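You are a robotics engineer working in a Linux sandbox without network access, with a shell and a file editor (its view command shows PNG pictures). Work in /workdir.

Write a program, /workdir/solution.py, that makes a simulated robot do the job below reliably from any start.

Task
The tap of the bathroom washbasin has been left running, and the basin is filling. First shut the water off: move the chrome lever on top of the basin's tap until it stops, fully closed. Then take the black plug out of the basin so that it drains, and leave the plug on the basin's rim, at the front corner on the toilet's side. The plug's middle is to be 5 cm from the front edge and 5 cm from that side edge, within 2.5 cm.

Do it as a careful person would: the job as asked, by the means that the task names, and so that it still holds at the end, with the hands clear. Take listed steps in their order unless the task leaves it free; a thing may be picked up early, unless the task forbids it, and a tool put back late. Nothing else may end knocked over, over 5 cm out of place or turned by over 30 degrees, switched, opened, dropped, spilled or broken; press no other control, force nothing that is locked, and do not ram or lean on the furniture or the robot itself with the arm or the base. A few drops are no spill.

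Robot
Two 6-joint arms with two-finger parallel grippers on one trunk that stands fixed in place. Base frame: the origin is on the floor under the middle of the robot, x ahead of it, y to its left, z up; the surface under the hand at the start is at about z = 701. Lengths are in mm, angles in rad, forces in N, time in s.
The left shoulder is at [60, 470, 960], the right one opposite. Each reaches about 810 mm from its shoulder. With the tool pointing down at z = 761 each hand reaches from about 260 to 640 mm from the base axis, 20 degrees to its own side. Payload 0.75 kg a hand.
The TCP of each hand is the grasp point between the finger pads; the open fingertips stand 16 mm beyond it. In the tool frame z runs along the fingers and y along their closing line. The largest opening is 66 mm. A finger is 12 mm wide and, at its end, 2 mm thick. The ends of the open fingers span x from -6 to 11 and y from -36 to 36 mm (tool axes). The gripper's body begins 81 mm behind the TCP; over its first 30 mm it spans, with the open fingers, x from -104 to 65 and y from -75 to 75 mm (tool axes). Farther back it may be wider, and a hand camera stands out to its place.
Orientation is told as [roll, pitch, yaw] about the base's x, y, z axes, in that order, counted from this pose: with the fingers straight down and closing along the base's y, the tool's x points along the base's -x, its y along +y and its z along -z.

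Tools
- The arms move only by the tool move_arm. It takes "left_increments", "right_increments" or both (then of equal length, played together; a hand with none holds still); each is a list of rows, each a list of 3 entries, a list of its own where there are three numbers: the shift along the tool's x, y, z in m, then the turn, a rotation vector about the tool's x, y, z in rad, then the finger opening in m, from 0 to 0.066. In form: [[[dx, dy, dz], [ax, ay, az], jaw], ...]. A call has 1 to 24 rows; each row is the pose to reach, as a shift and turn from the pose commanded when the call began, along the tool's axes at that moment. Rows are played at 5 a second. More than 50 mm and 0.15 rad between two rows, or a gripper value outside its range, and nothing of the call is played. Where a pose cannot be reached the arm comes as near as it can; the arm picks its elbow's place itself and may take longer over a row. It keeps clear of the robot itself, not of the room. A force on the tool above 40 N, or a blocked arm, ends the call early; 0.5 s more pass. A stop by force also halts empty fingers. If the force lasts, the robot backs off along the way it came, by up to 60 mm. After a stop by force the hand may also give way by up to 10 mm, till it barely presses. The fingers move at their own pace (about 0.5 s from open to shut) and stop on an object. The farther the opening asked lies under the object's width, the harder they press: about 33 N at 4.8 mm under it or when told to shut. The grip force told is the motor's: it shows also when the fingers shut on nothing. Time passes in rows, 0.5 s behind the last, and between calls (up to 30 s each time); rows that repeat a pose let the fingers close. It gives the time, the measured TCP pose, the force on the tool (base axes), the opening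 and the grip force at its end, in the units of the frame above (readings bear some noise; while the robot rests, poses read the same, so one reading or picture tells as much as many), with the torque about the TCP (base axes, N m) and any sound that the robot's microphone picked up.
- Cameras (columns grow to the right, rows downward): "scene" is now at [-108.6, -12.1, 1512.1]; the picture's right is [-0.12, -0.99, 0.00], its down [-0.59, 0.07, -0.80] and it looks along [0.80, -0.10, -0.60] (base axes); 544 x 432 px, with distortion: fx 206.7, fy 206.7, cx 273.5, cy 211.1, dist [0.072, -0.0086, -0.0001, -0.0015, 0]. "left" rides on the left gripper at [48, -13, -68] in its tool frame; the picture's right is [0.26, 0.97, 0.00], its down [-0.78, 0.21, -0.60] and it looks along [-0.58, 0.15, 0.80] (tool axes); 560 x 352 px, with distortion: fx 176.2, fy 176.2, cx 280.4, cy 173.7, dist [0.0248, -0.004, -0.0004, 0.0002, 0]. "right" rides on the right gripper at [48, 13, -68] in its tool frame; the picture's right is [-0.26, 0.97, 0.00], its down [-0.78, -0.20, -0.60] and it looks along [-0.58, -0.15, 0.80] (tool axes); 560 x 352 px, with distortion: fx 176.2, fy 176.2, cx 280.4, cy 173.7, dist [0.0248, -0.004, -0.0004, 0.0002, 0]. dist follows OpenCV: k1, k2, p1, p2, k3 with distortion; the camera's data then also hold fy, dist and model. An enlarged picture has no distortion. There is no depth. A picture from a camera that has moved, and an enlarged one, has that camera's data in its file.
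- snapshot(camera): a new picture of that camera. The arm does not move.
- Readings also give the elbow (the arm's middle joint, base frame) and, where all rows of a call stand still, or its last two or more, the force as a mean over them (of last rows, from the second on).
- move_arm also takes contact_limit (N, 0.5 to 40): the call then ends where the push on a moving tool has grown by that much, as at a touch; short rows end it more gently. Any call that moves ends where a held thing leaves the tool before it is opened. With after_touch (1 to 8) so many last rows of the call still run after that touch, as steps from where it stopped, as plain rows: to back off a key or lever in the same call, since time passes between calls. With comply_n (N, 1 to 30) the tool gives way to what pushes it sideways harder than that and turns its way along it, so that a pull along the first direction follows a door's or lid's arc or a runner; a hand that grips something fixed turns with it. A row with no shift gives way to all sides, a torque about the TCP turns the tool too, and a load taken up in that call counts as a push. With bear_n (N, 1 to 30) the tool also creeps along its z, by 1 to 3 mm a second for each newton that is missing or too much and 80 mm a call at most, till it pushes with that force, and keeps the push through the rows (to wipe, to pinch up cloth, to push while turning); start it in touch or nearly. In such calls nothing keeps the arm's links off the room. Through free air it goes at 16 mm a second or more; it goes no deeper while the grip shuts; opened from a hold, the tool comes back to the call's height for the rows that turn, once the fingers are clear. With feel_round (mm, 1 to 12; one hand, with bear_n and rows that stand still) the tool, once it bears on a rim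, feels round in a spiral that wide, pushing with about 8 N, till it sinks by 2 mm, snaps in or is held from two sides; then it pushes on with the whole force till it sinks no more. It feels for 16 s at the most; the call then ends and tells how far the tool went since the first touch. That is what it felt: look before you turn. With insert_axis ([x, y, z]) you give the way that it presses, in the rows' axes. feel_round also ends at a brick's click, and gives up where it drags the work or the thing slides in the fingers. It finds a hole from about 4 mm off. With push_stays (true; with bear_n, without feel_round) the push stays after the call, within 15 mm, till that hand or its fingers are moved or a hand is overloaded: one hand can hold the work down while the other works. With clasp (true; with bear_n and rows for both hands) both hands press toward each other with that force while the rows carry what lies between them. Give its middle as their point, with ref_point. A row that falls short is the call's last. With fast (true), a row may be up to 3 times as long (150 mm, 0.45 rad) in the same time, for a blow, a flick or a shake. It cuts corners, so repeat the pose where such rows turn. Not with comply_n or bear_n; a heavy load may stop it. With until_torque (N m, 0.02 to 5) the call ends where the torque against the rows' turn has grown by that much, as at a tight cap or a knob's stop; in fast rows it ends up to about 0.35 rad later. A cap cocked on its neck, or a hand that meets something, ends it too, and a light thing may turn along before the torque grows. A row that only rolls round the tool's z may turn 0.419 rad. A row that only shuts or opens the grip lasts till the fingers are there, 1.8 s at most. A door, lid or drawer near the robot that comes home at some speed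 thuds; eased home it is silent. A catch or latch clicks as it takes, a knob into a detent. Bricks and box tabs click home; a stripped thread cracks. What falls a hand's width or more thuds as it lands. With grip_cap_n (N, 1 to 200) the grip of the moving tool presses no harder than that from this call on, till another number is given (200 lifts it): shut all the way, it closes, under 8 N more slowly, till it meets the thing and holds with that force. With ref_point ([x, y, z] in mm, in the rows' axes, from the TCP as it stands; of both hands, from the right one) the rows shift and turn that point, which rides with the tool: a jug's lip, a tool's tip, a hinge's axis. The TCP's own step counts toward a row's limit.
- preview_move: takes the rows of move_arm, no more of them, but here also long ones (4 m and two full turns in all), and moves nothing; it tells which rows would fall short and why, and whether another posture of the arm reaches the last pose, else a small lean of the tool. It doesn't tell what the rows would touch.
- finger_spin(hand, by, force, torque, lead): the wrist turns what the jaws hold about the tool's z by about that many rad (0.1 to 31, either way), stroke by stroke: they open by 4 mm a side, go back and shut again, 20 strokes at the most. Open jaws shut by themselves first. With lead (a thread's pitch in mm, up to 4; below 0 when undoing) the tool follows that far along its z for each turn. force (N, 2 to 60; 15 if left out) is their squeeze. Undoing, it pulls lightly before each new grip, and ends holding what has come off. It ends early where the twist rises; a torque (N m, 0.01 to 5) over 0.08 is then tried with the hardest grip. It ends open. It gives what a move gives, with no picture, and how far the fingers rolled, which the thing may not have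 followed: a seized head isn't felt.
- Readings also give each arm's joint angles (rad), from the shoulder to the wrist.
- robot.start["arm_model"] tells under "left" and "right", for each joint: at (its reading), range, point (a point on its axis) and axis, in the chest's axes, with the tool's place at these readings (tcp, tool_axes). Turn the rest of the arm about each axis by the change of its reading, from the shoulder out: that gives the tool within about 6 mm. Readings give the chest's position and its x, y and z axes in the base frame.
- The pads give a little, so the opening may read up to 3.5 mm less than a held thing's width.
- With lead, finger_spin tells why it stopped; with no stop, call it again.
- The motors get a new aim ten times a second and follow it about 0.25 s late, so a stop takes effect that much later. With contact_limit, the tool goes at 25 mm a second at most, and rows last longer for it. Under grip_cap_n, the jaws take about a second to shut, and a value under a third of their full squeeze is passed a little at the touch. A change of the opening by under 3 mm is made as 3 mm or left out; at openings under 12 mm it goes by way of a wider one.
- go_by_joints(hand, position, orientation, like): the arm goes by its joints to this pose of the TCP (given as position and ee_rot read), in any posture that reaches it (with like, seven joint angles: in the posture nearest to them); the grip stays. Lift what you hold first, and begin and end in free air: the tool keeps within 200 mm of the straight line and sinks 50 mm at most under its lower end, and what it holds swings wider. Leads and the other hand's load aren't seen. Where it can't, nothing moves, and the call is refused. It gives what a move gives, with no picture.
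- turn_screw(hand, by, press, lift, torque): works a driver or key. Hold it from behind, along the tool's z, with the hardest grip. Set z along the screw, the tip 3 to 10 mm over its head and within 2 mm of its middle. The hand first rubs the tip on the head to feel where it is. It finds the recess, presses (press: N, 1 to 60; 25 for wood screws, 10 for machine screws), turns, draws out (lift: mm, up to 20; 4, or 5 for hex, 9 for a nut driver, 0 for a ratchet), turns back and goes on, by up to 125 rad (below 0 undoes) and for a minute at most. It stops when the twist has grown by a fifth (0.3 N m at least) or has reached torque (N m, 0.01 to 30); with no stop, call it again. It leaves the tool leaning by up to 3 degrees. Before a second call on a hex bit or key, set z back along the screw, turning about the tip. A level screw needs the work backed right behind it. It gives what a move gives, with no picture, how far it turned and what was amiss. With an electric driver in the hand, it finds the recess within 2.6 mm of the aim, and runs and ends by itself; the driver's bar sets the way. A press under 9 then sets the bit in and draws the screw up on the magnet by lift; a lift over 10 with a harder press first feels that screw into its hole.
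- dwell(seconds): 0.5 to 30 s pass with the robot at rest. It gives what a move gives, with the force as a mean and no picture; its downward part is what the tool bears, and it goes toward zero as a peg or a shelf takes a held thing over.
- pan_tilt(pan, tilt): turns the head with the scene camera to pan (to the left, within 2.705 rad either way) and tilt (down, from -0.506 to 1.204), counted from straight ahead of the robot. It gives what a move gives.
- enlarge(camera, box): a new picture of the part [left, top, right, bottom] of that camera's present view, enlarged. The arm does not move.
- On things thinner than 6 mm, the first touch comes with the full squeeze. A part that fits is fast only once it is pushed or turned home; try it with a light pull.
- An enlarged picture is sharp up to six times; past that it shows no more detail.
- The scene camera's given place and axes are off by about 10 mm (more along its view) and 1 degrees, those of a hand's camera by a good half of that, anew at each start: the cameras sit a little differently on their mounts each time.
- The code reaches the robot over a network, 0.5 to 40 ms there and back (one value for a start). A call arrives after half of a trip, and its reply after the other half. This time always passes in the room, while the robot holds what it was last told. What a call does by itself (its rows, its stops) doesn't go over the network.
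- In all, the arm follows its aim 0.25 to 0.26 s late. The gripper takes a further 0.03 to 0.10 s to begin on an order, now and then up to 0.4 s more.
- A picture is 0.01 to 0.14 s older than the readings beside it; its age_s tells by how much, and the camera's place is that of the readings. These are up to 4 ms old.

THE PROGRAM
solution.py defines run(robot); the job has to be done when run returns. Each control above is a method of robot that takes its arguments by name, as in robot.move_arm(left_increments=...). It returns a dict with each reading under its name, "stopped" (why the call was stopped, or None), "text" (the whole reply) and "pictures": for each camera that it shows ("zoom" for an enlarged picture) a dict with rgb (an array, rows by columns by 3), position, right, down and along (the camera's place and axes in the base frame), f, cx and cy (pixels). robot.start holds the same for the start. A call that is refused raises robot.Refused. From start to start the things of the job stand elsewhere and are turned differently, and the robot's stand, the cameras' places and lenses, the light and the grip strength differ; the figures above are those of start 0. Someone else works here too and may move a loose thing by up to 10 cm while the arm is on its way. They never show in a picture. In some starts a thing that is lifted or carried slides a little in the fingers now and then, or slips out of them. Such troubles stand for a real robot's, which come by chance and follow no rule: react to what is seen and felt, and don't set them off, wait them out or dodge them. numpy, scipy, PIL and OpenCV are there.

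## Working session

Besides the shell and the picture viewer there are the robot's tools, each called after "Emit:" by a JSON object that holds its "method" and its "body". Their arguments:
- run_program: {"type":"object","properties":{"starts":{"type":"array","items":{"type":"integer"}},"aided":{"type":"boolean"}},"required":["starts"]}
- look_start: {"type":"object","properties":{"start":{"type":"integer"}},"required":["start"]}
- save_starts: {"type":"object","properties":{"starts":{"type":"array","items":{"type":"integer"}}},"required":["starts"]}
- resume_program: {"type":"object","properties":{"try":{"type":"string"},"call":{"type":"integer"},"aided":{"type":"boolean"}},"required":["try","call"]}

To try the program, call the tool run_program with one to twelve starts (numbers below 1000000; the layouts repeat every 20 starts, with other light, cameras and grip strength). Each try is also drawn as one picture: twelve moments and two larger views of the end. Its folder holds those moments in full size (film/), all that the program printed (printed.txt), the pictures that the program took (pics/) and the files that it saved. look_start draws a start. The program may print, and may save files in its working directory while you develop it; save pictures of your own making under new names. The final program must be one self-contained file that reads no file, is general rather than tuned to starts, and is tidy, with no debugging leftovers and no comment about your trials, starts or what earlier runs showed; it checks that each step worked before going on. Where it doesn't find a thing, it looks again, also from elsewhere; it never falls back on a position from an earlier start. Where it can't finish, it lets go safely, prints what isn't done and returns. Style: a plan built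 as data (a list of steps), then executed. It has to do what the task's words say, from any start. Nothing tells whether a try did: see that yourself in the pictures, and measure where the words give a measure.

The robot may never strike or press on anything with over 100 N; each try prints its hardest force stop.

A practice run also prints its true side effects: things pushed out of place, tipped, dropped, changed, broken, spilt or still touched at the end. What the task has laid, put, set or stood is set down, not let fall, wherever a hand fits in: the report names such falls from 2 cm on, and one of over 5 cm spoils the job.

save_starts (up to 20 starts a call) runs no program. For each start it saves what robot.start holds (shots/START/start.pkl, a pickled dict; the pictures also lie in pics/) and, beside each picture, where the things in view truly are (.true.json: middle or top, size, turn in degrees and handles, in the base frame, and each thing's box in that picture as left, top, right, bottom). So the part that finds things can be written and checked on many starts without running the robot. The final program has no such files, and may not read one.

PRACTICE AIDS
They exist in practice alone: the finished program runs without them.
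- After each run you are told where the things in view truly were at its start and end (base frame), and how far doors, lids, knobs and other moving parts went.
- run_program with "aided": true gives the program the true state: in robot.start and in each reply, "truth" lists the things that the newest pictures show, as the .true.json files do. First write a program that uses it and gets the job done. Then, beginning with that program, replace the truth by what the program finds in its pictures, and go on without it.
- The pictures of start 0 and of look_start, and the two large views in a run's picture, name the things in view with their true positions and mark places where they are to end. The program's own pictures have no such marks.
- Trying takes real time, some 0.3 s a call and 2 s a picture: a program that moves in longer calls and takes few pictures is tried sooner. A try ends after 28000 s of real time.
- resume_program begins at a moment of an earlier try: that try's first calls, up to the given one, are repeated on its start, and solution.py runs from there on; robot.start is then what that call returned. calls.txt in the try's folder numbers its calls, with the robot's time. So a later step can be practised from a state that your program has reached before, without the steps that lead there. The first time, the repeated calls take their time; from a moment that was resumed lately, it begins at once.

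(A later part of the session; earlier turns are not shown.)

Emit:
{"method": "run_program", "body": {"starts": [100,101,102,103,104,105,106,107,108,109,110,111]}}

```text
start 100: the program ran to its end; ended at 58 s after 44 calls; force stops 0; side effects: none; picture: runs/015_start100/film.png
truly, at the start (base frame, mm): bathroom basin lever middle [628.0, -180.0, 991.0], turned to 20.0 degrees (shut 0.0, open 22.0); plug middle [475.0, -183.0, 714.0], turned 92.0 degrees; vanity unit middle [497.0, -180.0, 420.0], turned -90.0 degrees; medicine cabinet right door middle [529.0, 463.0, 1524.0], turned to 0.0 degrees (shut 0.0, open 105.0)
truly, at the end (base frame, mm): bathroom basin lever middle [623.0, -180.0, 986.0], turned to -0.0 degrees (shut 0.0, open 22.0); plug middle [326.0, 75.0, 853.0], turned 75.0 degrees; vanity unit middle [497.0, -180.0, 420.0], turned -90.0 degrees; medicine cabinet right door middle [529.0, 463.0, 1524.0], turned to 0.0 degrees (shut 0.0, open 105.0)
truly, parts that move: bathroom basin lever turns from 0 (shut) to 22 (open) degrees: 20 at the start, -0 to 20 on the way, -0 at the end; medicine cabinet right door turns from 0 (shut) to 105 (open) degrees: 0 at the start, 0 to 0 on the way, 0 at the end; right vanity unit door turns from 0 (shut) to 108 (open) degrees: 0 at the start, 0 to 0 on the way, 0 at the end; left vanity unit door turns from 0 (shut) to 108 (open) degrees: 0 at the start, 0 to 0 on the way, 0 at the end
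Done: the water is off, the basin has drained and the plug is on the rim.

start 101: the program ran to its end; ended at 57 s after 42 calls; force stops 0; side effects: none; picture: runs/015_start101/film.png
truly, at the start (base frame, mm): bathroom basin lever middle [578.0, -180.0, 991.0], turned to 20.0 degrees (shut 0.0, open 22.0); plug middle [435.0, -176.0, 714.0], turned -88.0 degrees; vanity unit middle [447.0, -180.0, 420.0], turned -90.0 degrees
truly, at the end (base frame, mm): bathroom basin lever middle [573.0, -180.0, 986.0], turned to -0.0 degrees (shut 0.0, open 22.0); plug middle [276.0, 79.0, 853.0], turned -97.0 degrees; vanity unit middle [447.0, -180.0, 420.0], turned -90.0 degrees; medicine cabinet right door middle [479.0, 463.0, 1524.0], turned to 0.0 degrees (shut 0.0, open 105.0)
truly, parts that move: bathroom basin lever turns from 0 (shut) to 22 (open) degrees: 20 at the start, -0 to 20 on the way, -0 at the end; medicine cabinet right door turns from 0 (shut) to 105 (open) degrees: 0 at the start, 0 to 0 on the way, 0 at the end; left vanity unit door turns from 0 (shut) to 108 (open) degrees: 0 at the start, 0 to 0 on the way, 0 at the end; right vanity unit door turns from 0 (shut) to 108 (open) degrees: 0 at the start, 0 to 0 on the way, 0 at the end
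Done: the water is off, the basin has drained and the plug is on the rim.

start 102: the program ran to its end; ended at 68 s after 50 calls; force stops 0; side effects: none; picture: runs/015_start102/film.png
truly, at the start (base frame, mm): bathroom basin lever middle [628.0, -230.0, 991.0], turned to 20.0 degrees (shut 0.0, open 22.0); plug middle [486.0, -242.0, 714.0], turned 89.0 degrees; vanity unit middle [497.0, -230.0, 420.0], turned -90.0 degrees; bathroom light switch middle [194.0, -699.0, 1204.0], turned to 50.0 degrees (shut 0.0, open 50.0); medicine cabinet right door middle [529.0, 413.0, 1524.0], turned to 0.0 degrees (shut 0.0, open 105.0)
truly, at the end (base frame, mm): bathroom basin lever middle [623.0, -230.0, 986.0], turned to -0.0 degrees (shut 0.0, open 22.0); plug middle [324.0, 25.0, 853.0], turned 72.0 degrees; vanity unit middle [497.0, -230.0, 420.0], turned -90.0 degrees; medicine cabinet right door middle [529.0, 413.0, 1524.0], turned to 0.0 degrees (shut 0.0, open 105.0)
truly, parts that move: bathroom basin lever turns from 0 (shut) to 22 (open) degrees: 20 at the start, -0 to 20 on the way, -0 at the end; bathroom light switch turns from 0 (shut) to 50 (open) degrees: 50 at the start, 50 to 50 on the way, 50 at the end; medicine cabinet right door turns from 0 (shut) to 105 (open) degrees: 0 at the start, 0 to 0 on the way, 0 at the end; right vanity unit door turns from 0 (shut) to 108 (open) degrees: 0 at the start, 0 to 0 on the way, 0 at the end; left vanity unit door turns from 0 (shut) to 108 (open) degrees: 0 at the start, 0 to 0 on the way, 0 at the end
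Could not take the plug out: the plug is no longer where it was.
Done: the water is off, the basin has drained and the plug is on the rim.

start 103: the program ran to its end; ended at 93 s after 67 calls; force stops 0; side effects: none; picture: runs/015_start103/film.png
truly, at the start (base frame, mm): bathroom basin lever middle [628.0, -230.0, 991.0], turned to 20.0 degrees (shut 0.0, open 22.0); plug middle [486.0, -243.0, 714.0], turned -91.0 degrees; vanity unit middle [497.0, -230.0, 420.0], turned -90.0 degrees; medicine cabinet right door middle [529.0, 413.0, 1524.0], turned to 0.0 degrees (shut 0.0, open 105.0)
truly, at the end (base frame, mm): bathroom basin lever middle [623.0, -230.0, 986.0], turned to -0.0 degrees (shut 0.0, open 22.0); plug middle [323.0, 24.0, 853.0], turned -107.0 degrees; vanity unit middle [497.0, -230.0, 420.0], turned -90.0 degrees; medicine cabinet right door middle [529.0, 413.0, 1524.0], turned to 0.0 degrees (shut 0.0, open 105.0)
truly, parts that move: bathroom basin lever turns from 0 (shut) to 22 (open) degrees: 20 at the start, -0 to 20 on the way, -0 at the end; medicine cabinet right door turns from 0 (shut) to 105 (open) degrees: 0 at the start, 0 to 0 on the way, 0 at the end; right vanity unit door turns from 0 (shut) to 108 (open) degrees: 0 at the start, 0 to 0 on the way, 0 at the end; left vanity unit door turns from 0 (shut) to 108 (open) degrees: 0 at the start, 0 to 0 on the way, 0 at the end
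Could not leave the plug on the rim's corner: the plug has to be taken anew for that.
Done: the water is off, the basin has drained and the plug is on the rim.

start 104: the program ran to its end; ended at 58 s after 43 calls; force stops 0; side effects: none; picture: runs/015_start104/film.png
truly, at the start (base frame, mm): bathroom basin lever middle [578.0, -180.0, 991.0], turned to 20.0 degrees (shut 0.0, open 22.0); plug middle [421.0, -180.0, 714.0], turned 0.0 degrees; vanity unit middle [447.0, -180.0, 420.0], turned -90.0 degrees; medicine cabinet right door middle [479.0, 463.0, 1524.0], turned to 0.0 degrees (shut 0.0, open 105.0)
truly, at the end (base frame, mm): bathroom basin lever middle [573.0, -180.0, 986.0], turned to -0.0 degrees (shut 0.0, open 22.0); plug middle [276.0, 76.0, 853.0], turned -15.0 degrees; vanity unit middle [447.0, -180.0, 420.0], turned -90.0 degrees; medicine cabinet right door middle [479.0, 463.0, 1524.0], turned to 0.0 degrees (shut 0.0, open 105.0)
truly, parts that move: bathroom basin lever turns from 0 (shut) to 22 (open) degrees: 20 at the start, -0 to 20 on the way, -0 at the end; medicine cabinet right door turns from 0 (shut) to 105 (open) degrees: 0 at the start, 0 to 0 on the way, 0 at the end; left vanity unit door turns from 0 (shut) to 108 (open) degrees: 0 at the start, 0 to 0 on the way, 0 at the end; right vanity unit door turns from 0 (shut) to 108 (open) degrees: 0 at the start, 0 to 0 on the way, 0 at the end
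Done: the water is off, the basin has drained and the plug is on the rim.

start 105: the program ran to its end; ended at 59 s after 43 calls; force stops 0; side effects: none; picture: runs/015_start105/film.png
truly, at the start (base frame, mm): bathroom basin lever middle [578.0, -180.0, 991.0], turned to 20.0 degrees (shut 0.0, open 22.0); plug middle [407.0, -184.0, 714.0], turned 90.0 degrees; vanity unit middle [447.0, -180.0, 420.0], turned -90.0 degrees
truly, at the end (base frame, mm): bathroom basin lever middle [573.0, -180.0, 986.0], turned to -0.0 degrees (shut 0.0, open 22.0); plug middle [271.0, 73.0, 853.0], turned 94.0 degrees; vanity unit middle [447.0, -180.0, 420.0], turned -90.0 degrees; medicine cabinet right door middle [479.0, 463.0, 1524.0], turned to 0.0 degrees (shut 0.0, open 105.0)
truly, parts that move: bathroom basin lever turns from 0 (shut) to 22 (open) degrees: 20 at the start, -0 to 20 on the way, -0 at the end; medicine cabinet right door turns from 0 (shut) to 105 (open) degrees: 0 at the start, 0 to 0 on the way, 0 at the end; left vanity unit door turns from 0 (shut) to 108 (open) degrees: 0 at the start, 0 to 0 on the way, 0 at the end; right vanity unit door turns from 0 (shut) to 108 (open) degrees: 0 at the start, 0 to 0 on the way, 0 at the end
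Done: the water is off, the basin has drained and the plug is on the rim.

start 106: the program ran to its end; ended at 59 s after 44 calls; force stops 0; side effects: none; picture: runs/015_start106/film.png
truly, at the start (base frame, mm): bathroom basin lever middle [578.0, -230.0, 991.0], turned to 20.0 degrees (shut 0.0, open 22.0); plug middle [421.0, -230.0, 714.0], turned 0.0 degrees; vanity unit middle [447.0, -230.0, 420.0], turned -90.0 degrees; medicine cabinet right door middle [479.0, 413.0, 1524.0], turned to 0.0 degrees (shut 0.0, open 105.0)
truly, at the end (base frame, mm): bathroom basin lever middle [573.0, -230.0, 986.0], turned to -0.0 degrees (shut 0.0, open 22.0); plug middle [275.0, 27.0, 853.0], turned -14.0 degrees; vanity unit middle [447.0, -230.0, 420.0], turned -90.0 degrees; medicine cabinet right door middle [479.0, 413.0, 1524.0], turned to 0.0 degrees (shut 0.0, open 105.0)
truly, parts that move: bathroom basin lever turns from 0 (shut) to 22 (open) degrees: 20 at the start, -0 to 20 on the way, -0 at the end; medicine cabinet right door turns from 0 (shut) to 105 (open) degrees: 0 at the start, 0 to 0 on the way, 0 at the end; left vanity unit door turns from 0 (shut) to 108 (open) degrees: 0 at the start, 0 to 0 on the way, 0 at the end; right vanity unit door turns from 0 (shut) to 108 (open) degrees: 0 at the start, 0 to 0 on the way, 0 at the end
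Done: the water is off, the basin has drained and the plug is on the rim.

start 107: the program ran to its end; ended at 68 s after 50 calls; force stops 0; side effects: none; picture: runs/015_start107/film.png
truly, at the start (base frame, mm): bathroom basin lever middle [578.0, -180.0, 991.0], turned to 20.0 degrees (shut 0.0, open 22.0); plug middle [416.0, -176.0, 714.0], turned 175.0 degrees; vanity unit middle [447.0, -180.0, 420.0], turned -90.0 degrees; medicine cabinet right door middle [479.0, 463.0, 1524.0], turned to 0.0 degrees (shut 0.0, open 105.0)
truly, at the end (base frame, mm): bathroom basin lever middle [573.0, -180.0, 986.0], turned to -0.0 degrees (shut 0.0, open 22.0); plug middle [272.0, 76.0, 853.0], turned 147.0 degrees; vanity unit middle [447.0, -180.0, 420.0], turned -90.0 degrees; medicine cabinet right door middle [479.0, 463.0, 1524.0], turned to 0.0 degrees (shut 0.0, open 105.0)
truly, parts that move: bathroom basin lever turns from 0 (shut) to 22 (open) degrees: 20 at the start, -0 to 20 on the way, -0 at the end; medicine cabinet right door turns from 0 (shut) to 105 (open) degrees: 0 at the start, 0 to 0 on the way, 0 at the end; left vanity unit door turns from 0 (shut) to 108 (open) degrees: 0 at the start, 0 to 0 on the way, 0 at the end; right vanity unit door turns from 0 (shut) to 108 (open) degrees: 0 at the start, 0 to 0 on the way, 0 at the end
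Could not take the plug out: the plug is no longer where it was.
Done: the water is off, the basin has drained and the plug is on the rim.

start 108: the program ran to its end; ended at 58 s after 44 calls; force stops 0; side effects: none; picture: runs/015_start108/film.png
truly, at the start (base frame, mm): bathroom basin lever middle [678.0, -230.0, 991.0], turned to 20.0 degrees (shut 0.0, open 22.0); plug middle [511.0, -218.0, 714.0], turned 88.0 degrees; vanity unit middle [547.0, -230.0, 420.0], turned -90.0 degrees
truly, at the end (base frame, mm): bathroom basin lever middle [673.0, -230.0, 986.0], turned to -0.0 degrees (shut 0.0, open 22.0); plug middle [368.0, 25.0, 853.0], turned 89.0 degrees; vanity unit middle [547.0, -230.0, 420.0], turned -90.0 degrees
truly, parts that move: bathroom basin lever turns from 0 (shut) to 22 (open) degrees: 20 at the start, -0 to 20 on the way, -0 at the end; left vanity unit door turns from 0 (shut) to 108 (open) degrees: 0 at the start, 0 to 0 on the way, 0 at the end; right vanity unit door turns from 0 (shut) to 108 (open) degrees: 0 at the start, 0 to 0 on the way, 0 at the end
Done: the water is off, the basin has drained and the plug is on the rim.

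start 109: the program ran to its end; ended at 57 s after 43 calls; force stops 0; side effects: none; picture: runs/015_start109/film.png
truly, at the start (base frame, mm): bathroom basin lever middle [578.0, -180.0, 991.0], turned to 20.0 degrees (shut 0.0, open 22.0); plug middle [421.0, -180.0, 714.0], turned 0.0 degrees; vanity unit middle [447.0, -180.0, 420.0], turned -90.0 degrees; medicine cabinet right door middle [479.0, 463.0, 1524.0], turned to 0.0 degrees (shut 0.0, open 105.0)
truly, at the end (base frame, mm): bathroom basin lever middle [573.0, -180.0, 986.0], turned to -0.0 degrees (shut 0.0, open 22.0); plug middle [275.0, 77.0, 853.0], turned -14.0 degrees; vanity unit middle [447.0, -180.0, 420.0], turned -90.0 degrees; medicine cabinet right door middle [479.0, 463.0, 1524.0], turned to 0.0 degrees (shut 0.0, open 105.0)
truly, parts that move: bathroom basin lever turns from 0 (shut) to 22 (open) degrees: 20 at the start, -0 to 20 on the way, -0 at the end; medicine cabinet right door turns from 0 (shut) to 105 (open) degrees: 0 at the start, 0 to 0 on the way, 0 at the end; left vanity unit door turns from 0 (shut) to 108 (open) degrees: 0 at the start, 0 to 0 on the way, 0 at the end; right vanity unit door turns from 0 (shut) to 108 (open) degrees: 0 at the start, 0 to 0 on the way, 0 at the end
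Done: the water is off, the basin has drained and the plug is on the rim.

start 110: the program ran to its end; ended at 57 s after 41 calls; force stops 0; side effects: none; picture: runs/015_start110/film.png
truly, at the start (base frame, mm): bathroom basin lever middle [678.0, -180.0, 991.0], turned to 20.0 degrees (shut 0.0, open 22.0); plug middle [521.0, -180.0, 714.0], turned 0.0 degrees; vanity unit middle [547.0, -180.0, 420.0], turned -90.0 degrees
truly, at the end (base frame, mm): bathroom basin lever middle [673.0, -180.0, 986.0], turned to -0.0 degrees (shut 0.0, open 22.0); plug middle [374.0, 77.0, 853.0], turned -20.0 degrees; vanity unit middle [547.0, -180.0, 420.0], turned -90.0 degrees; bathroom light switch middle [244.0, -649.0, 1204.0], turned to 50.0 degrees (shut 0.0, open 50.0)
truly, parts that move: bathroom basin lever turns from 0 (shut) to 22 (open) degrees: 20 at the start, -0 to 20 on the way, -0 at the end; bathroom light switch turns from 0 (shut) to 50 (open) degrees: 50 at the start, 50 to 50 on the way, 50 at the end; left vanity unit door turns from 0 (shut) to 108 (open) degrees: 0 at the start, 0 to 0 on the way, 0 at the end; right vanity unit door turns from 0 (shut) to 108 (open) degrees: 0 at the start, 0 to 0 on the way, 0 at the end
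Done: the water is off, the basin has drained and the plug is on the rim.

start 111: the program ran to its end; ended at 59 s after 44 calls; force stops 0; side effects: none; picture: runs/015_start111/film.png
truly, at the start (base frame, mm): bathroom basin lever middle [578.0, -180.0, 991.0], turned to 20.0 degrees (shut 0.0, open 22.0); plug middle [432.0, -162.0, 714.0], turned 173.0 degrees; vanity unit middle [447.0, -180.0, 420.0], turned -90.0 degrees
truly, at the end (base frame, mm): bathroom basin lever middle [573.0, -180.0, 986.0], turned to -0.0 degrees (shut 0.0, open 22.0); plug middle [275.0, 74.0, 853.0], turned -174.0 degrees; vanity unit middle [447.0, -180.0, 420.0], turned -90.0 degrees; medicine cabinet right door middle [479.0, 463.0, 1524.0], turned to 0.0 degrees (shut 0.0, open 105.0)
truly, parts that move: bathroom basin lever turns from 0 (shut) to 22 (open) degrees: 20 at the start, -0 to 20 on the way, -0 at the end; medicine cabinet right door turns from 0 (shut) to 105 (open) degrees: 0 at the start, 0 to 0 on the way, 0 at the end; left vanity unit door turns from 0 (shut) to 108 (open) degrees: 0 at the start, 0 to 0 on the way, 0 at the end; right vanity unit door turns from 0 (shut) to 108 (open) degrees: 0 at the start, 0 to 0 on the way, 0 at the end
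Done: the water is off, the basin has drained and the plug is on the rim.
```

View /workdir/runs/015_start108/film.png

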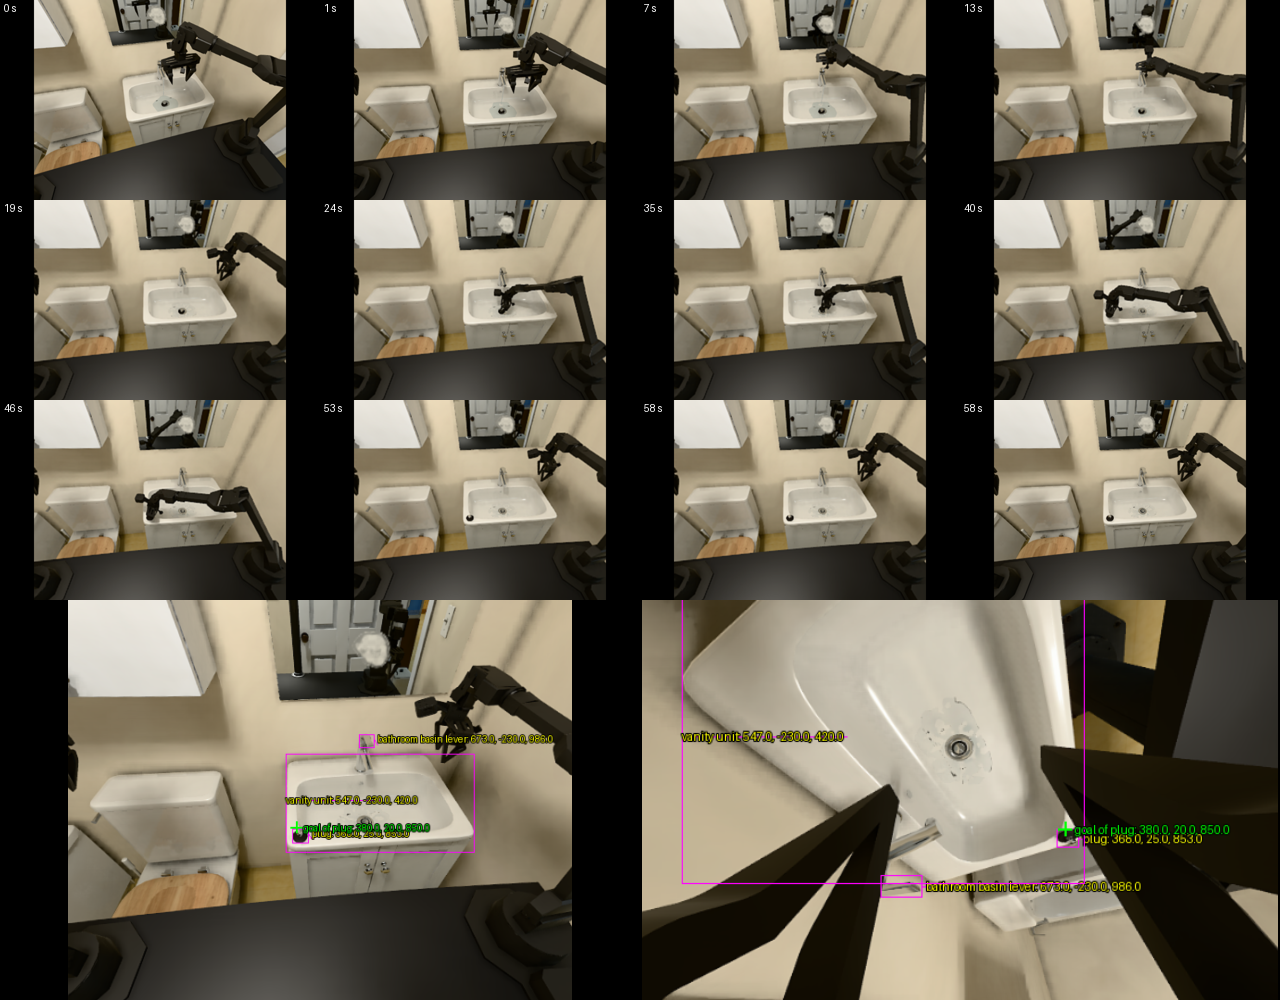

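Emit:
{"method": "run_program", "body": {"starts": [112,113,114,115,116,117,118,119,5120,5121,5122,5123]}}

```text
start 112: the program ran to its end; ended at 59 s after 43 calls; force stops 0; side effects: none; picture: runs/016_start112/film.png
truly, at the start (base frame, mm): bathroom basin lever middle [578.0, -180.0, 991.0], turned to 20.0 degrees (shut 0.0, open 22.0); plug middle [406.0, -197.0, 714.0], turned 1.0 degrees; vanity unit middle [447.0, -180.0, 420.0], turned -90.0 degrees; medicine cabinet right door middle [479.0, 463.0, 1524.0], turned to 0.0 degrees (shut 0.0, open 105.0)
truly, at the end (base frame, mm): bathroom basin lever middle [573.0, -180.0, 986.0], turned to -0.0 degrees (shut 0.0, open 22.0); plug middle [275.0, 75.0, 853.0], turned -32.0 degrees; vanity unit middle [447.0, -180.0, 420.0], turned -90.0 degrees; medicine cabinet right door middle [479.0, 463.0, 1524.0], turned to 0.0 degrees (shut 0.0, open 105.0)
truly, parts that move: bathroom basin lever turns from 0 (shut) to 22 (open) degrees: 20 at the start, -0 to 20 on the way, -0 at the end; medicine cabinet right door turns from 0 (shut) to 105 (open) degrees: 0 at the start, 0 to 0 on the way, 0 at the end; right vanity unit door turns from 0 (shut) to 108 (open) degrees: 0 at the start, 0 to 0 on the way, 0 at the end; left vanity unit door turns from 0 (shut) to 108 (open) degrees: 0 at the start, 0 to 0 on the way, 0 at the end
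Done: the water is off, the basin has drained and the plug is on the rim.

start 113: the program ran to its end; ended at 56 s after 42 calls; force stops 0; side effects: none; picture: runs/016_start113/film.png
truly, at the start (base frame, mm): bathroom basin lever middle [578.0, -180.0, 991.0], turned to 20.0 degrees (shut 0.0, open 22.0); plug middle [409.0, -166.0, 714.0], turned 88.0 degrees; vanity unit middle [447.0, -180.0, 420.0], turned -90.0 degrees; medicine cabinet right door middle [479.0, 463.0, 1524.0], turned to 0.0 degrees (shut 0.0, open 105.0)
truly, at the end (base frame, mm): bathroom basin lever middle [573.0, -180.0, 986.0], turned to 0.0 degrees (shut 0.0, open 22.0); plug middle [276.0, 77.0, 853.0], turned 108.0 degrees; vanity unit middle [447.0, -180.0, 420.0], turned -90.0 degrees; medicine cabinet right door middle [479.0, 463.0, 1524.0], turned to 0.0 degrees (shut 0.0, open 105.0)
truly, parts that move: bathroom basin lever turns from 0 (shut) to 22 (open) degrees: 20 at the start, -0 to 20 on the way, 0 at the end; medicine cabinet right door turns from 0 (shut) to 105 (open) degrees: 0 at the start, 0 to 0 on the way, 0 at the end; left vanity unit door turns from 0 (shut) to 108 (open) degrees: 0 at the start, 0 to 0 on the way, 0 at the end; right vanity unit door turns from 0 (shut) to 108 (open) degrees: 0 at the start, 0 to 0 on the way, 0 at the end
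Done: the water is off, the basin has drained and the plug is on the rim.

start 114: the program ran to its end; ended at 58 s after 43 calls; force stops 0; side effects: none; picture: runs/016_start114/film.png
truly, at the start (base frame, mm): bathroom basin lever middle [578.0, -180.0, 991.0], turned to 20.0 degrees (shut 0.0, open 22.0); plug middle [421.0, -180.0, 714.0], turned 0.0 degrees; vanity unit middle [447.0, -180.0, 420.0], turned -90.0 degrees; medicine cabinet right door middle [479.0, 463.0, 1524.0], turned to 0.0 degrees (shut 0.0, open 105.0)
truly, at the end (base frame, mm): bathroom basin lever middle [573.0, -180.0, 986.0], turned to -0.0 degrees (shut 0.0, open 22.0); plug middle [273.0, 74.0, 853.0], turned -14.0 degrees; vanity unit middle [447.0, -180.0, 420.0], turned -90.0 degrees; medicine cabinet right door middle [479.0, 463.0, 1524.0], turned to 0.0 degrees (shut 0.0, open 105.0)
truly, parts that move: bathroom basin lever turns from 0 (shut) to 22 (open) degrees: 20 at the start, -0 to 20 on the way, -0 at the end; medicine cabinet right door turns from 0 (shut) to 105 (open) degrees: 0 at the start, 0 to 0 on the way, 0 at the end; left vanity unit door turns from 0 (shut) to 108 (open) degrees: 0 at the start, 0 to 0 on the way, 0 at the end; right vanity unit door turns from 0 (shut) to 108 (open) degrees: 0 at the start, 0 to 0 on the way, 0 at the end
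Done: the water is off, the basin has drained and the plug is on the rim.

start 115: the program ran to its end; ended at 56 s after 42 calls; force stops 0; side effects: none; picture: runs/016_start115/film.png
truly, at the start (base frame, mm): bathroom basin lever middle [628.0, -230.0, 991.0], turned to 20.0 degrees (shut 0.0, open 22.0); plug middle [477.0, -238.0, 714.0], turned -90.0 degrees; vanity unit middle [497.0, -230.0, 420.0], turned -90.0 degrees; medicine cabinet right door middle [529.0, 413.0, 1524.0], turned to 0.0 degrees (shut 0.0, open 105.0); bathroom light switch middle [194.0, -699.0, 1204.0], turned to 50.0 degrees (shut 0.0, open 50.0)
truly, at the end (base frame, mm): bathroom basin lever middle [623.0, -230.0, 986.0], turned to -0.0 degrees (shut 0.0, open 22.0); plug middle [326.0, 24.0, 853.0], turned -106.0 degrees; vanity unit middle [497.0, -230.0, 420.0], turned -90.0 degrees; medicine cabinet right door middle [529.0, 413.0, 1524.0], turned to 0.0 degrees (shut 0.0, open 105.0)
truly, parts that move: bathroom basin lever turns from 0 (shut) to 22 (open) degrees: 20 at the start, -0 to 20 on the way, -0 at the end; medicine cabinet right door turns from 0 (shut) to 105 (open) degrees: 0 at the start, 0 to 0 on the way, 0 at the end; bathroom light switch turns from 0 (shut) to 50 (open) degrees: 50 at the start, 50 to 50 on the way, 50 at the end; right vanity unit door turns from 0 (shut) to 108 (open) degrees: 0 at the start, 0 to 0 on the way, 0 at the end; left vanity unit door turns from 0 (shut) to 108 (open) degrees: 0 at the start, 0 to 0 on the way, 0 at the end
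Done: the water is off, the basin has drained and the plug is on the rim.

start 116: the program ran to its end; ended at 58 s after 44 calls; force stops 0; side effects: none; picture: runs/016_start116/film.png
truly, at the start (base frame, mm): bathroom basin lever middle [628.0, -180.0, 991.0], turned to 20.0 degrees (shut 0.0, open 22.0); plug middle [471.0, -180.0, 714.0], turned 0.0 degrees; vanity unit middle [497.0, -180.0, 420.0], turned -90.0 degrees; medicine cabinet right door middle [529.0, 463.0, 1524.0], turned to 0.0 degrees (shut 0.0, open 105.0); bathroom light switch middle [194.0, -649.0, 1204.0], turned to 50.0 degrees (shut 0.0, open 50.0)
truly, at the end (base frame, mm): bathroom basin lever middle [623.0, -180.0, 986.0], turned to -0.0 degrees (shut 0.0, open 22.0); plug middle [324.0, 77.0, 853.0], turned -16.0 degrees; vanity unit middle [497.0, -180.0, 420.0], turned -90.0 degrees; medicine cabinet right door middle [529.0, 463.0, 1524.0], turned to 0.0 degrees (shut 0.0, open 105.0)
truly, parts that move: bathroom basin lever turns from 0 (shut) to 22 (open) degrees: 20 at the start, -0 to 20 on the way, -0 at the end; medicine cabinet right door turns from 0 (shut) to 105 (open) degrees: 0 at the start, 0 to 0 on the way, 0 at the end; bathroom light switch turns from 0 (shut) to 50 (open) degrees: 50 at the start, 50 to 50 on the way, 50 at the end; left vanity unit door turns from 0 (shut) to 108 (open) degrees: 0 at the start, 0 to 0 on the way, 0 at the end; right vanity unit door turns from 0 (shut) to 108 (open) degrees: 0 at the start, 0 to 0 on the way, 0 at the end
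Done: the water is off, the basin has drained and the plug is on the rim.

start 117: the program ran to its end; ended at 58 s after 43 calls; force stops 0; side effects: none; picture: runs/016_start117/film.png
truly, at the start (base frame, mm): bathroom basin lever middle [628.0, -230.0, 991.0], turned to 20.0 degrees (shut 0.0, open 22.0); plug middle [471.0, -230.0, 714.0], turned 0.0 degrees; vanity unit middle [497.0, -230.0, 420.0], turned -90.0 degrees; bathroom light switch middle [194.0, -699.0, 1204.0], turned to 50.0 degrees (shut 0.0, open 50.0); medicine cabinet right door middle [529.0, 413.0, 1524.0], turned to 0.0 degrees (shut 0.0, open 105.0)
truly, at the end (base frame, mm): bathroom basin lever middle [623.0, -230.0, 986.0], turned to -0.0 degrees (shut 0.0, open 22.0); plug middle [324.0, 25.0, 853.0], turned -14.0 degrees; vanity unit middle [497.0, -230.0, 420.0], turned -90.0 degrees; medicine cabinet right door middle [529.0, 413.0, 1524.0], turned to 0.0 degrees (shut 0.0, open 105.0)
truly, parts that move: bathroom basin lever turns from 0 (shut) to 22 (open) degrees: 20 at the start, -0 to 20 on the way, -0 at the end; bathroom light switch turns from 0 (shut) to 50 (open) degrees: 50 at the start, 50 to 50 on the way, 50 at the end; medicine cabinet right door turns from 0 (shut) to 105 (open) degrees: 0 at the start, 0 to 0 on the way, 0 at the end; left vanity unit door turns from 0 (shut) to 108 (open) degrees: 0 at the start, 0 to 0 on the way, 0 at the end; right vanity unit door turns from 0 (shut) to 108 (open) degrees: 0 at the start, 0 to 0 on the way, 0 at the end
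Done: the water is off, the basin has drained and the plug is on the rim.

start 118: the program ran to its end; ended at 12 s after 16 calls; force stops 0; side effects: none; picture: runs/016_start118/film.png
truly, at the start (base frame, mm): bathroom basin lever middle [578.0, -180.0, 991.0], turned to 20.0 degrees (shut 0.0, open 22.0); plug middle [439.0, -188.0, 714.0], turned 84.0 degrees; vanity unit middle [447.0, -180.0, 420.0], turned -90.0 degrees
truly, at the end (base frame, mm): bathroom basin lever middle [578.0, -180.0, 991.0], turned to 20.0 degrees (shut 0.0, open 22.0); plug middle [439.0, -188.0, 714.0], turned 84.0 degrees; vanity unit middle [447.0, -180.0, 420.0], turned -90.0 degrees
truly, parts that move: bathroom basin lever turns from 0 (shut) to 22 (open) degrees: 20 at the start, 20 to 20 on the way, 20 at the end; medicine cabinet right door turns from 0 (shut) to 105 (open) degrees: 0 at the start, 0 to 0 on the way, 0 at the end
Could not find the washbasin: the basin's rim is not to be seen.
Could not find the washbasin: the basin's rim is not to be seen.
Could not find the washbasin: the basin's rim is not to be seen.
Could not find the washbasin: the basin's rim is not to be seen.
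Not done: find the washbasin; find the toilet's side; calibrate the hand's camera; shut the water off; take the plug out; leave the plug on the rim's corner; let the basin drain; see that the plug stays in its place.

start 119: the program ran to its end; ended at 57 s after 42 calls; force stops 0; side effects: none; picture: runs/016_start119/film.png
truly, at the start (base frame, mm): bathroom basin lever middle [578.0, -180.0, 991.0], turned to 20.0 degrees (shut 0.0, open 22.0); plug middle [421.0, -180.0, 714.0], turned 0.0 degrees; vanity unit middle [447.0, -180.0, 420.0], turned -90.0 degrees; medicine cabinet right door middle [479.0, 463.0, 1524.0], turned to 0.0 degrees (shut 0.0, open 105.0)
truly, at the end (base frame, mm): bathroom basin lever middle [573.0, -180.0, 986.0], turned to -0.0 degrees (shut 0.0, open 22.0); plug middle [273.0, 75.0, 853.0], turned -14.0 degrees; vanity unit middle [447.0, -180.0, 420.0], turned -90.0 degrees; medicine cabinet right door middle [479.0, 463.0, 1524.0], turned to 0.0 degrees (shut 0.0, open 105.0)
truly, parts that move: bathroom basin lever turns from 0 (shut) to 22 (open) degrees: 20 at the start, -0 to 20 on the way, -0 at the end; medicine cabinet right door turns from 0 (shut) to 105 (open) degrees: 0 at the start, 0 to 0 on the way, 0 at the end; left vanity unit door turns from 0 (shut) to 108 (open) degrees: 0 at the start, 0 to 0 on the way, 0 at the end; right vanity unit door turns from 0 (shut) to 108 (open) degrees: 0 at the start, 0 to 0 on the way, 0 at the end
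Done: the water is off, the basin has drained and the plug is on the rim.

start 5120: the program ran to its end; ended at 58 s after 43 calls; force stops 0; side effects: none; picture: runs/016_start5120/film.png
truly, at the start (base frame, mm): bathroom basin lever middle [628.0, -180.0, 991.0], turned to 20.0 degrees (shut 0.0, open 22.0); plug middle [475.0, -183.0, 714.0], turned 92.0 degrees; vanity unit middle [497.0, -180.0, 420.0], turned -90.0 degrees; bathroom light switch middle [194.0, -649.0, 1204.0], turned to 50.0 degrees (shut 0.0, open 50.0)
truly, at the end (base frame, mm): bathroom basin lever middle [623.0, -180.0, 986.0], turned to -0.0 degrees (shut 0.0, open 22.0); plug middle [324.0, 78.0, 853.0], turned 75.0 degrees; vanity unit middle [497.0, -180.0, 420.0], turned -90.0 degrees
truly, parts that move: bathroom basin lever turns from 0 (shut) to 22 (open) degrees: 20 at the start, -0 to 20 on the way, -0 at the end; bathroom light switch turns from 0 (shut) to 50 (open) degrees: 50 at the start, 50 to 50 on the way, 50 at the end; right vanity unit door turns from 0 (shut) to 108 (open) degrees: 0 at the start, 0 to 0 on the way, 0 at the end; left vanity unit door turns from 0 (shut) to 108 (open) degrees: 0 at the start, 0 to 0 on the way, 0 at the end
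Done: the water is off, the basin has drained and the plug is on the rim.

start 5121: the program ran to its end; ended at 92 s after 69 calls; force stops 0; side effects: none; picture: runs/016_start5121/film.png
truly, at the start (base frame, mm): bathroom basin lever middle [578.0, -180.0, 991.0], turned to 20.0 degrees (shut 0.0, open 22.0); plug middle [435.0, -176.0, 714.0], turned -88.0 degrees; vanity unit middle [447.0, -180.0, 420.0], turned -90.0 degrees; medicine cabinet right door middle [479.0, 463.0, 1524.0], turned to 0.0 degrees (shut 0.0, open 105.0)
truly, at the end (base frame, mm): bathroom basin lever middle [573.0, -180.0, 986.0], turned to -0.0 degrees (shut 0.0, open 22.0); plug middle [271.0, 74.0, 853.0], turned -87.0 degrees; vanity unit middle [447.0, -180.0, 420.0], turned -90.0 degrees; medicine cabinet right door middle [479.0, 463.0, 1524.0], turned to 0.0 degrees (shut 0.0, open 105.0)
truly, parts that move: bathroom basin lever turns from 0 (shut) to 22 (open) degrees: 20 at the start, -0 to 20 on the way, -0 at the end; medicine cabinet right door turns from 0 (shut) to 105 (open) degrees: 0 at the start, 0 to 0 on the way, 0 at the end; left vanity unit door turns from 0 (shut) to 108 (open) degrees: 0 at the start, 0 to 0 on the way, 0 at the end; right vanity unit door turns from 0 (shut) to 108 (open) degrees: 0 at the start, 0 to 0 on the way, 0 at the end
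Could not let the basin drain: water still stands in the basin.
Could not let the basin drain: water still stands in the basin.
Could not let the basin drain: water still stands in the basin.
Could not let the basin drain: water still stands in the basin.
Could not let the basin drain: water still stands in the basin.
Could not let the basin drain: water still stands in the basin.
Could not let the basin drain: water still stands in the basin.
Could not let the basin drain: water still stands in the basin.
Could not let the basin drain: water still stands in the basin.
Could not let the basin drain: water still stands in the basin.
Could not let the basin drain: water still stands in the basin.
Could not let the basin drain: water still stands in the basin.
Could not let the basin drain: water still stands in the basin.
Could not let the basin drain: water still stands in the basin.
Could not let the basin drain: water still stands in the basin.
Not done: let the basin drain; see that the plug stays in its place.

start 5122: the program ran to its end; ended at 90 s after 65 calls; force stops 0; side effects: none; picture: runs/016_start5122/film.png
truly, at the start (base frame, mm): bathroom basin lever middle [628.0, -230.0, 991.0], turned to 20.0 degrees (shut 0.0, open 22.0); plug middle [486.0, -242.0, 714.0], turned 89.0 degrees; vanity unit middle [497.0, -230.0, 420.0], turned -90.0 degrees; medicine cabinet right door middle [529.0, 413.0, 1524.0], turned to 0.0 degrees (shut 0.0, open 105.0)
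truly, at the end (base frame, mm): bathroom basin lever middle [623.0, -230.0, 986.0], turned to -0.0 degrees (shut 0.0, open 22.0); plug middle [326.0, 25.0, 853.0], turned 83.0 degrees; vanity unit middle [497.0, -230.0, 420.0], turned -90.0 degrees; medicine cabinet right door middle [529.0, 413.0, 1524.0], turned to 0.0 degrees (shut 0.0, open 105.0)
truly, parts that move: bathroom basin lever turns from 0 (shut) to 22 (open) degrees: 20 at the start, -0 to 20 on the way, -0 at the end; medicine cabinet right door turns from 0 (shut) to 105 (open) degrees: 0 at the start, 0 to 0 on the way, 0 at the end; right vanity unit door turns from 0 (shut) to 108 (open) degrees: 0 at the start, 0 to 0 on the way, 0 at the end; left vanity unit door turns from 0 (shut) to 108 (open) degrees: 0 at the start, 0 to 0 on the way, 0 at the end
Could not leave the plug on the rim's corner: the plug has to be taken anew for that.
Done: the water is off, the basin has drained and the plug is on the rim.

start 5123: the program ran to its end; ended at 92 s after 67 calls; force stops 0; side effects: none; picture: runs/016_start5123/film.png
truly, at the start (base frame, mm): bathroom basin lever middle [628.0, -230.0, 991.0], turned to 20.0 degrees (shut 0.0, open 22.0); plug middle [486.0, -243.0, 714.0], turned -91.0 degrees; vanity unit middle [497.0, -230.0, 420.0], turned -90.0 degrees; bathroom light switch middle [194.0, -699.0, 1204.0], turned to 50.0 degrees (shut 0.0, open 50.0)
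truly, at the end (base frame, mm): bathroom basin lever middle [623.0, -230.0, 986.0], turned to -0.0 degrees (shut 0.0, open 22.0); plug middle [323.0, 22.0, 853.0], turned -110.0 degrees; vanity unit middle [497.0, -230.0, 420.0], turned -90.0 degrees; medicine cabinet right door middle [529.0, 413.0, 1524.0], turned to 0.0 degrees (shut 0.0, open 105.0)
truly, parts that move: bathroom basin lever turns from 0 (shut) to 22 (open) degrees: 20 at the start, -0 to 20 on the way, -0 at the end; bathroom light switch turns from 0 (shut) to 50 (open) degrees: 50 at the start, 50 to 50 on the way, 50 at the end; medicine cabinet right door turns from 0 (shut) to 105 (open) degrees: 0 at the start, 0 to 0 on the way, 0 at the end; right vanity unit door turns from 0 (shut) to 108 (open) degrees: 0 at the start, 0 to 0 on the way, 0 at the end; left vanity unit door turns from 0 (shut) to 108 (open) degrees: 0 at the start, 0 to 0 on the way, 0 at the end
Could not leave the plug on the rim's corner: the plug has to be taken anew for that.
Done: the water is off, the basin has drained and the plug is on the rim.
```

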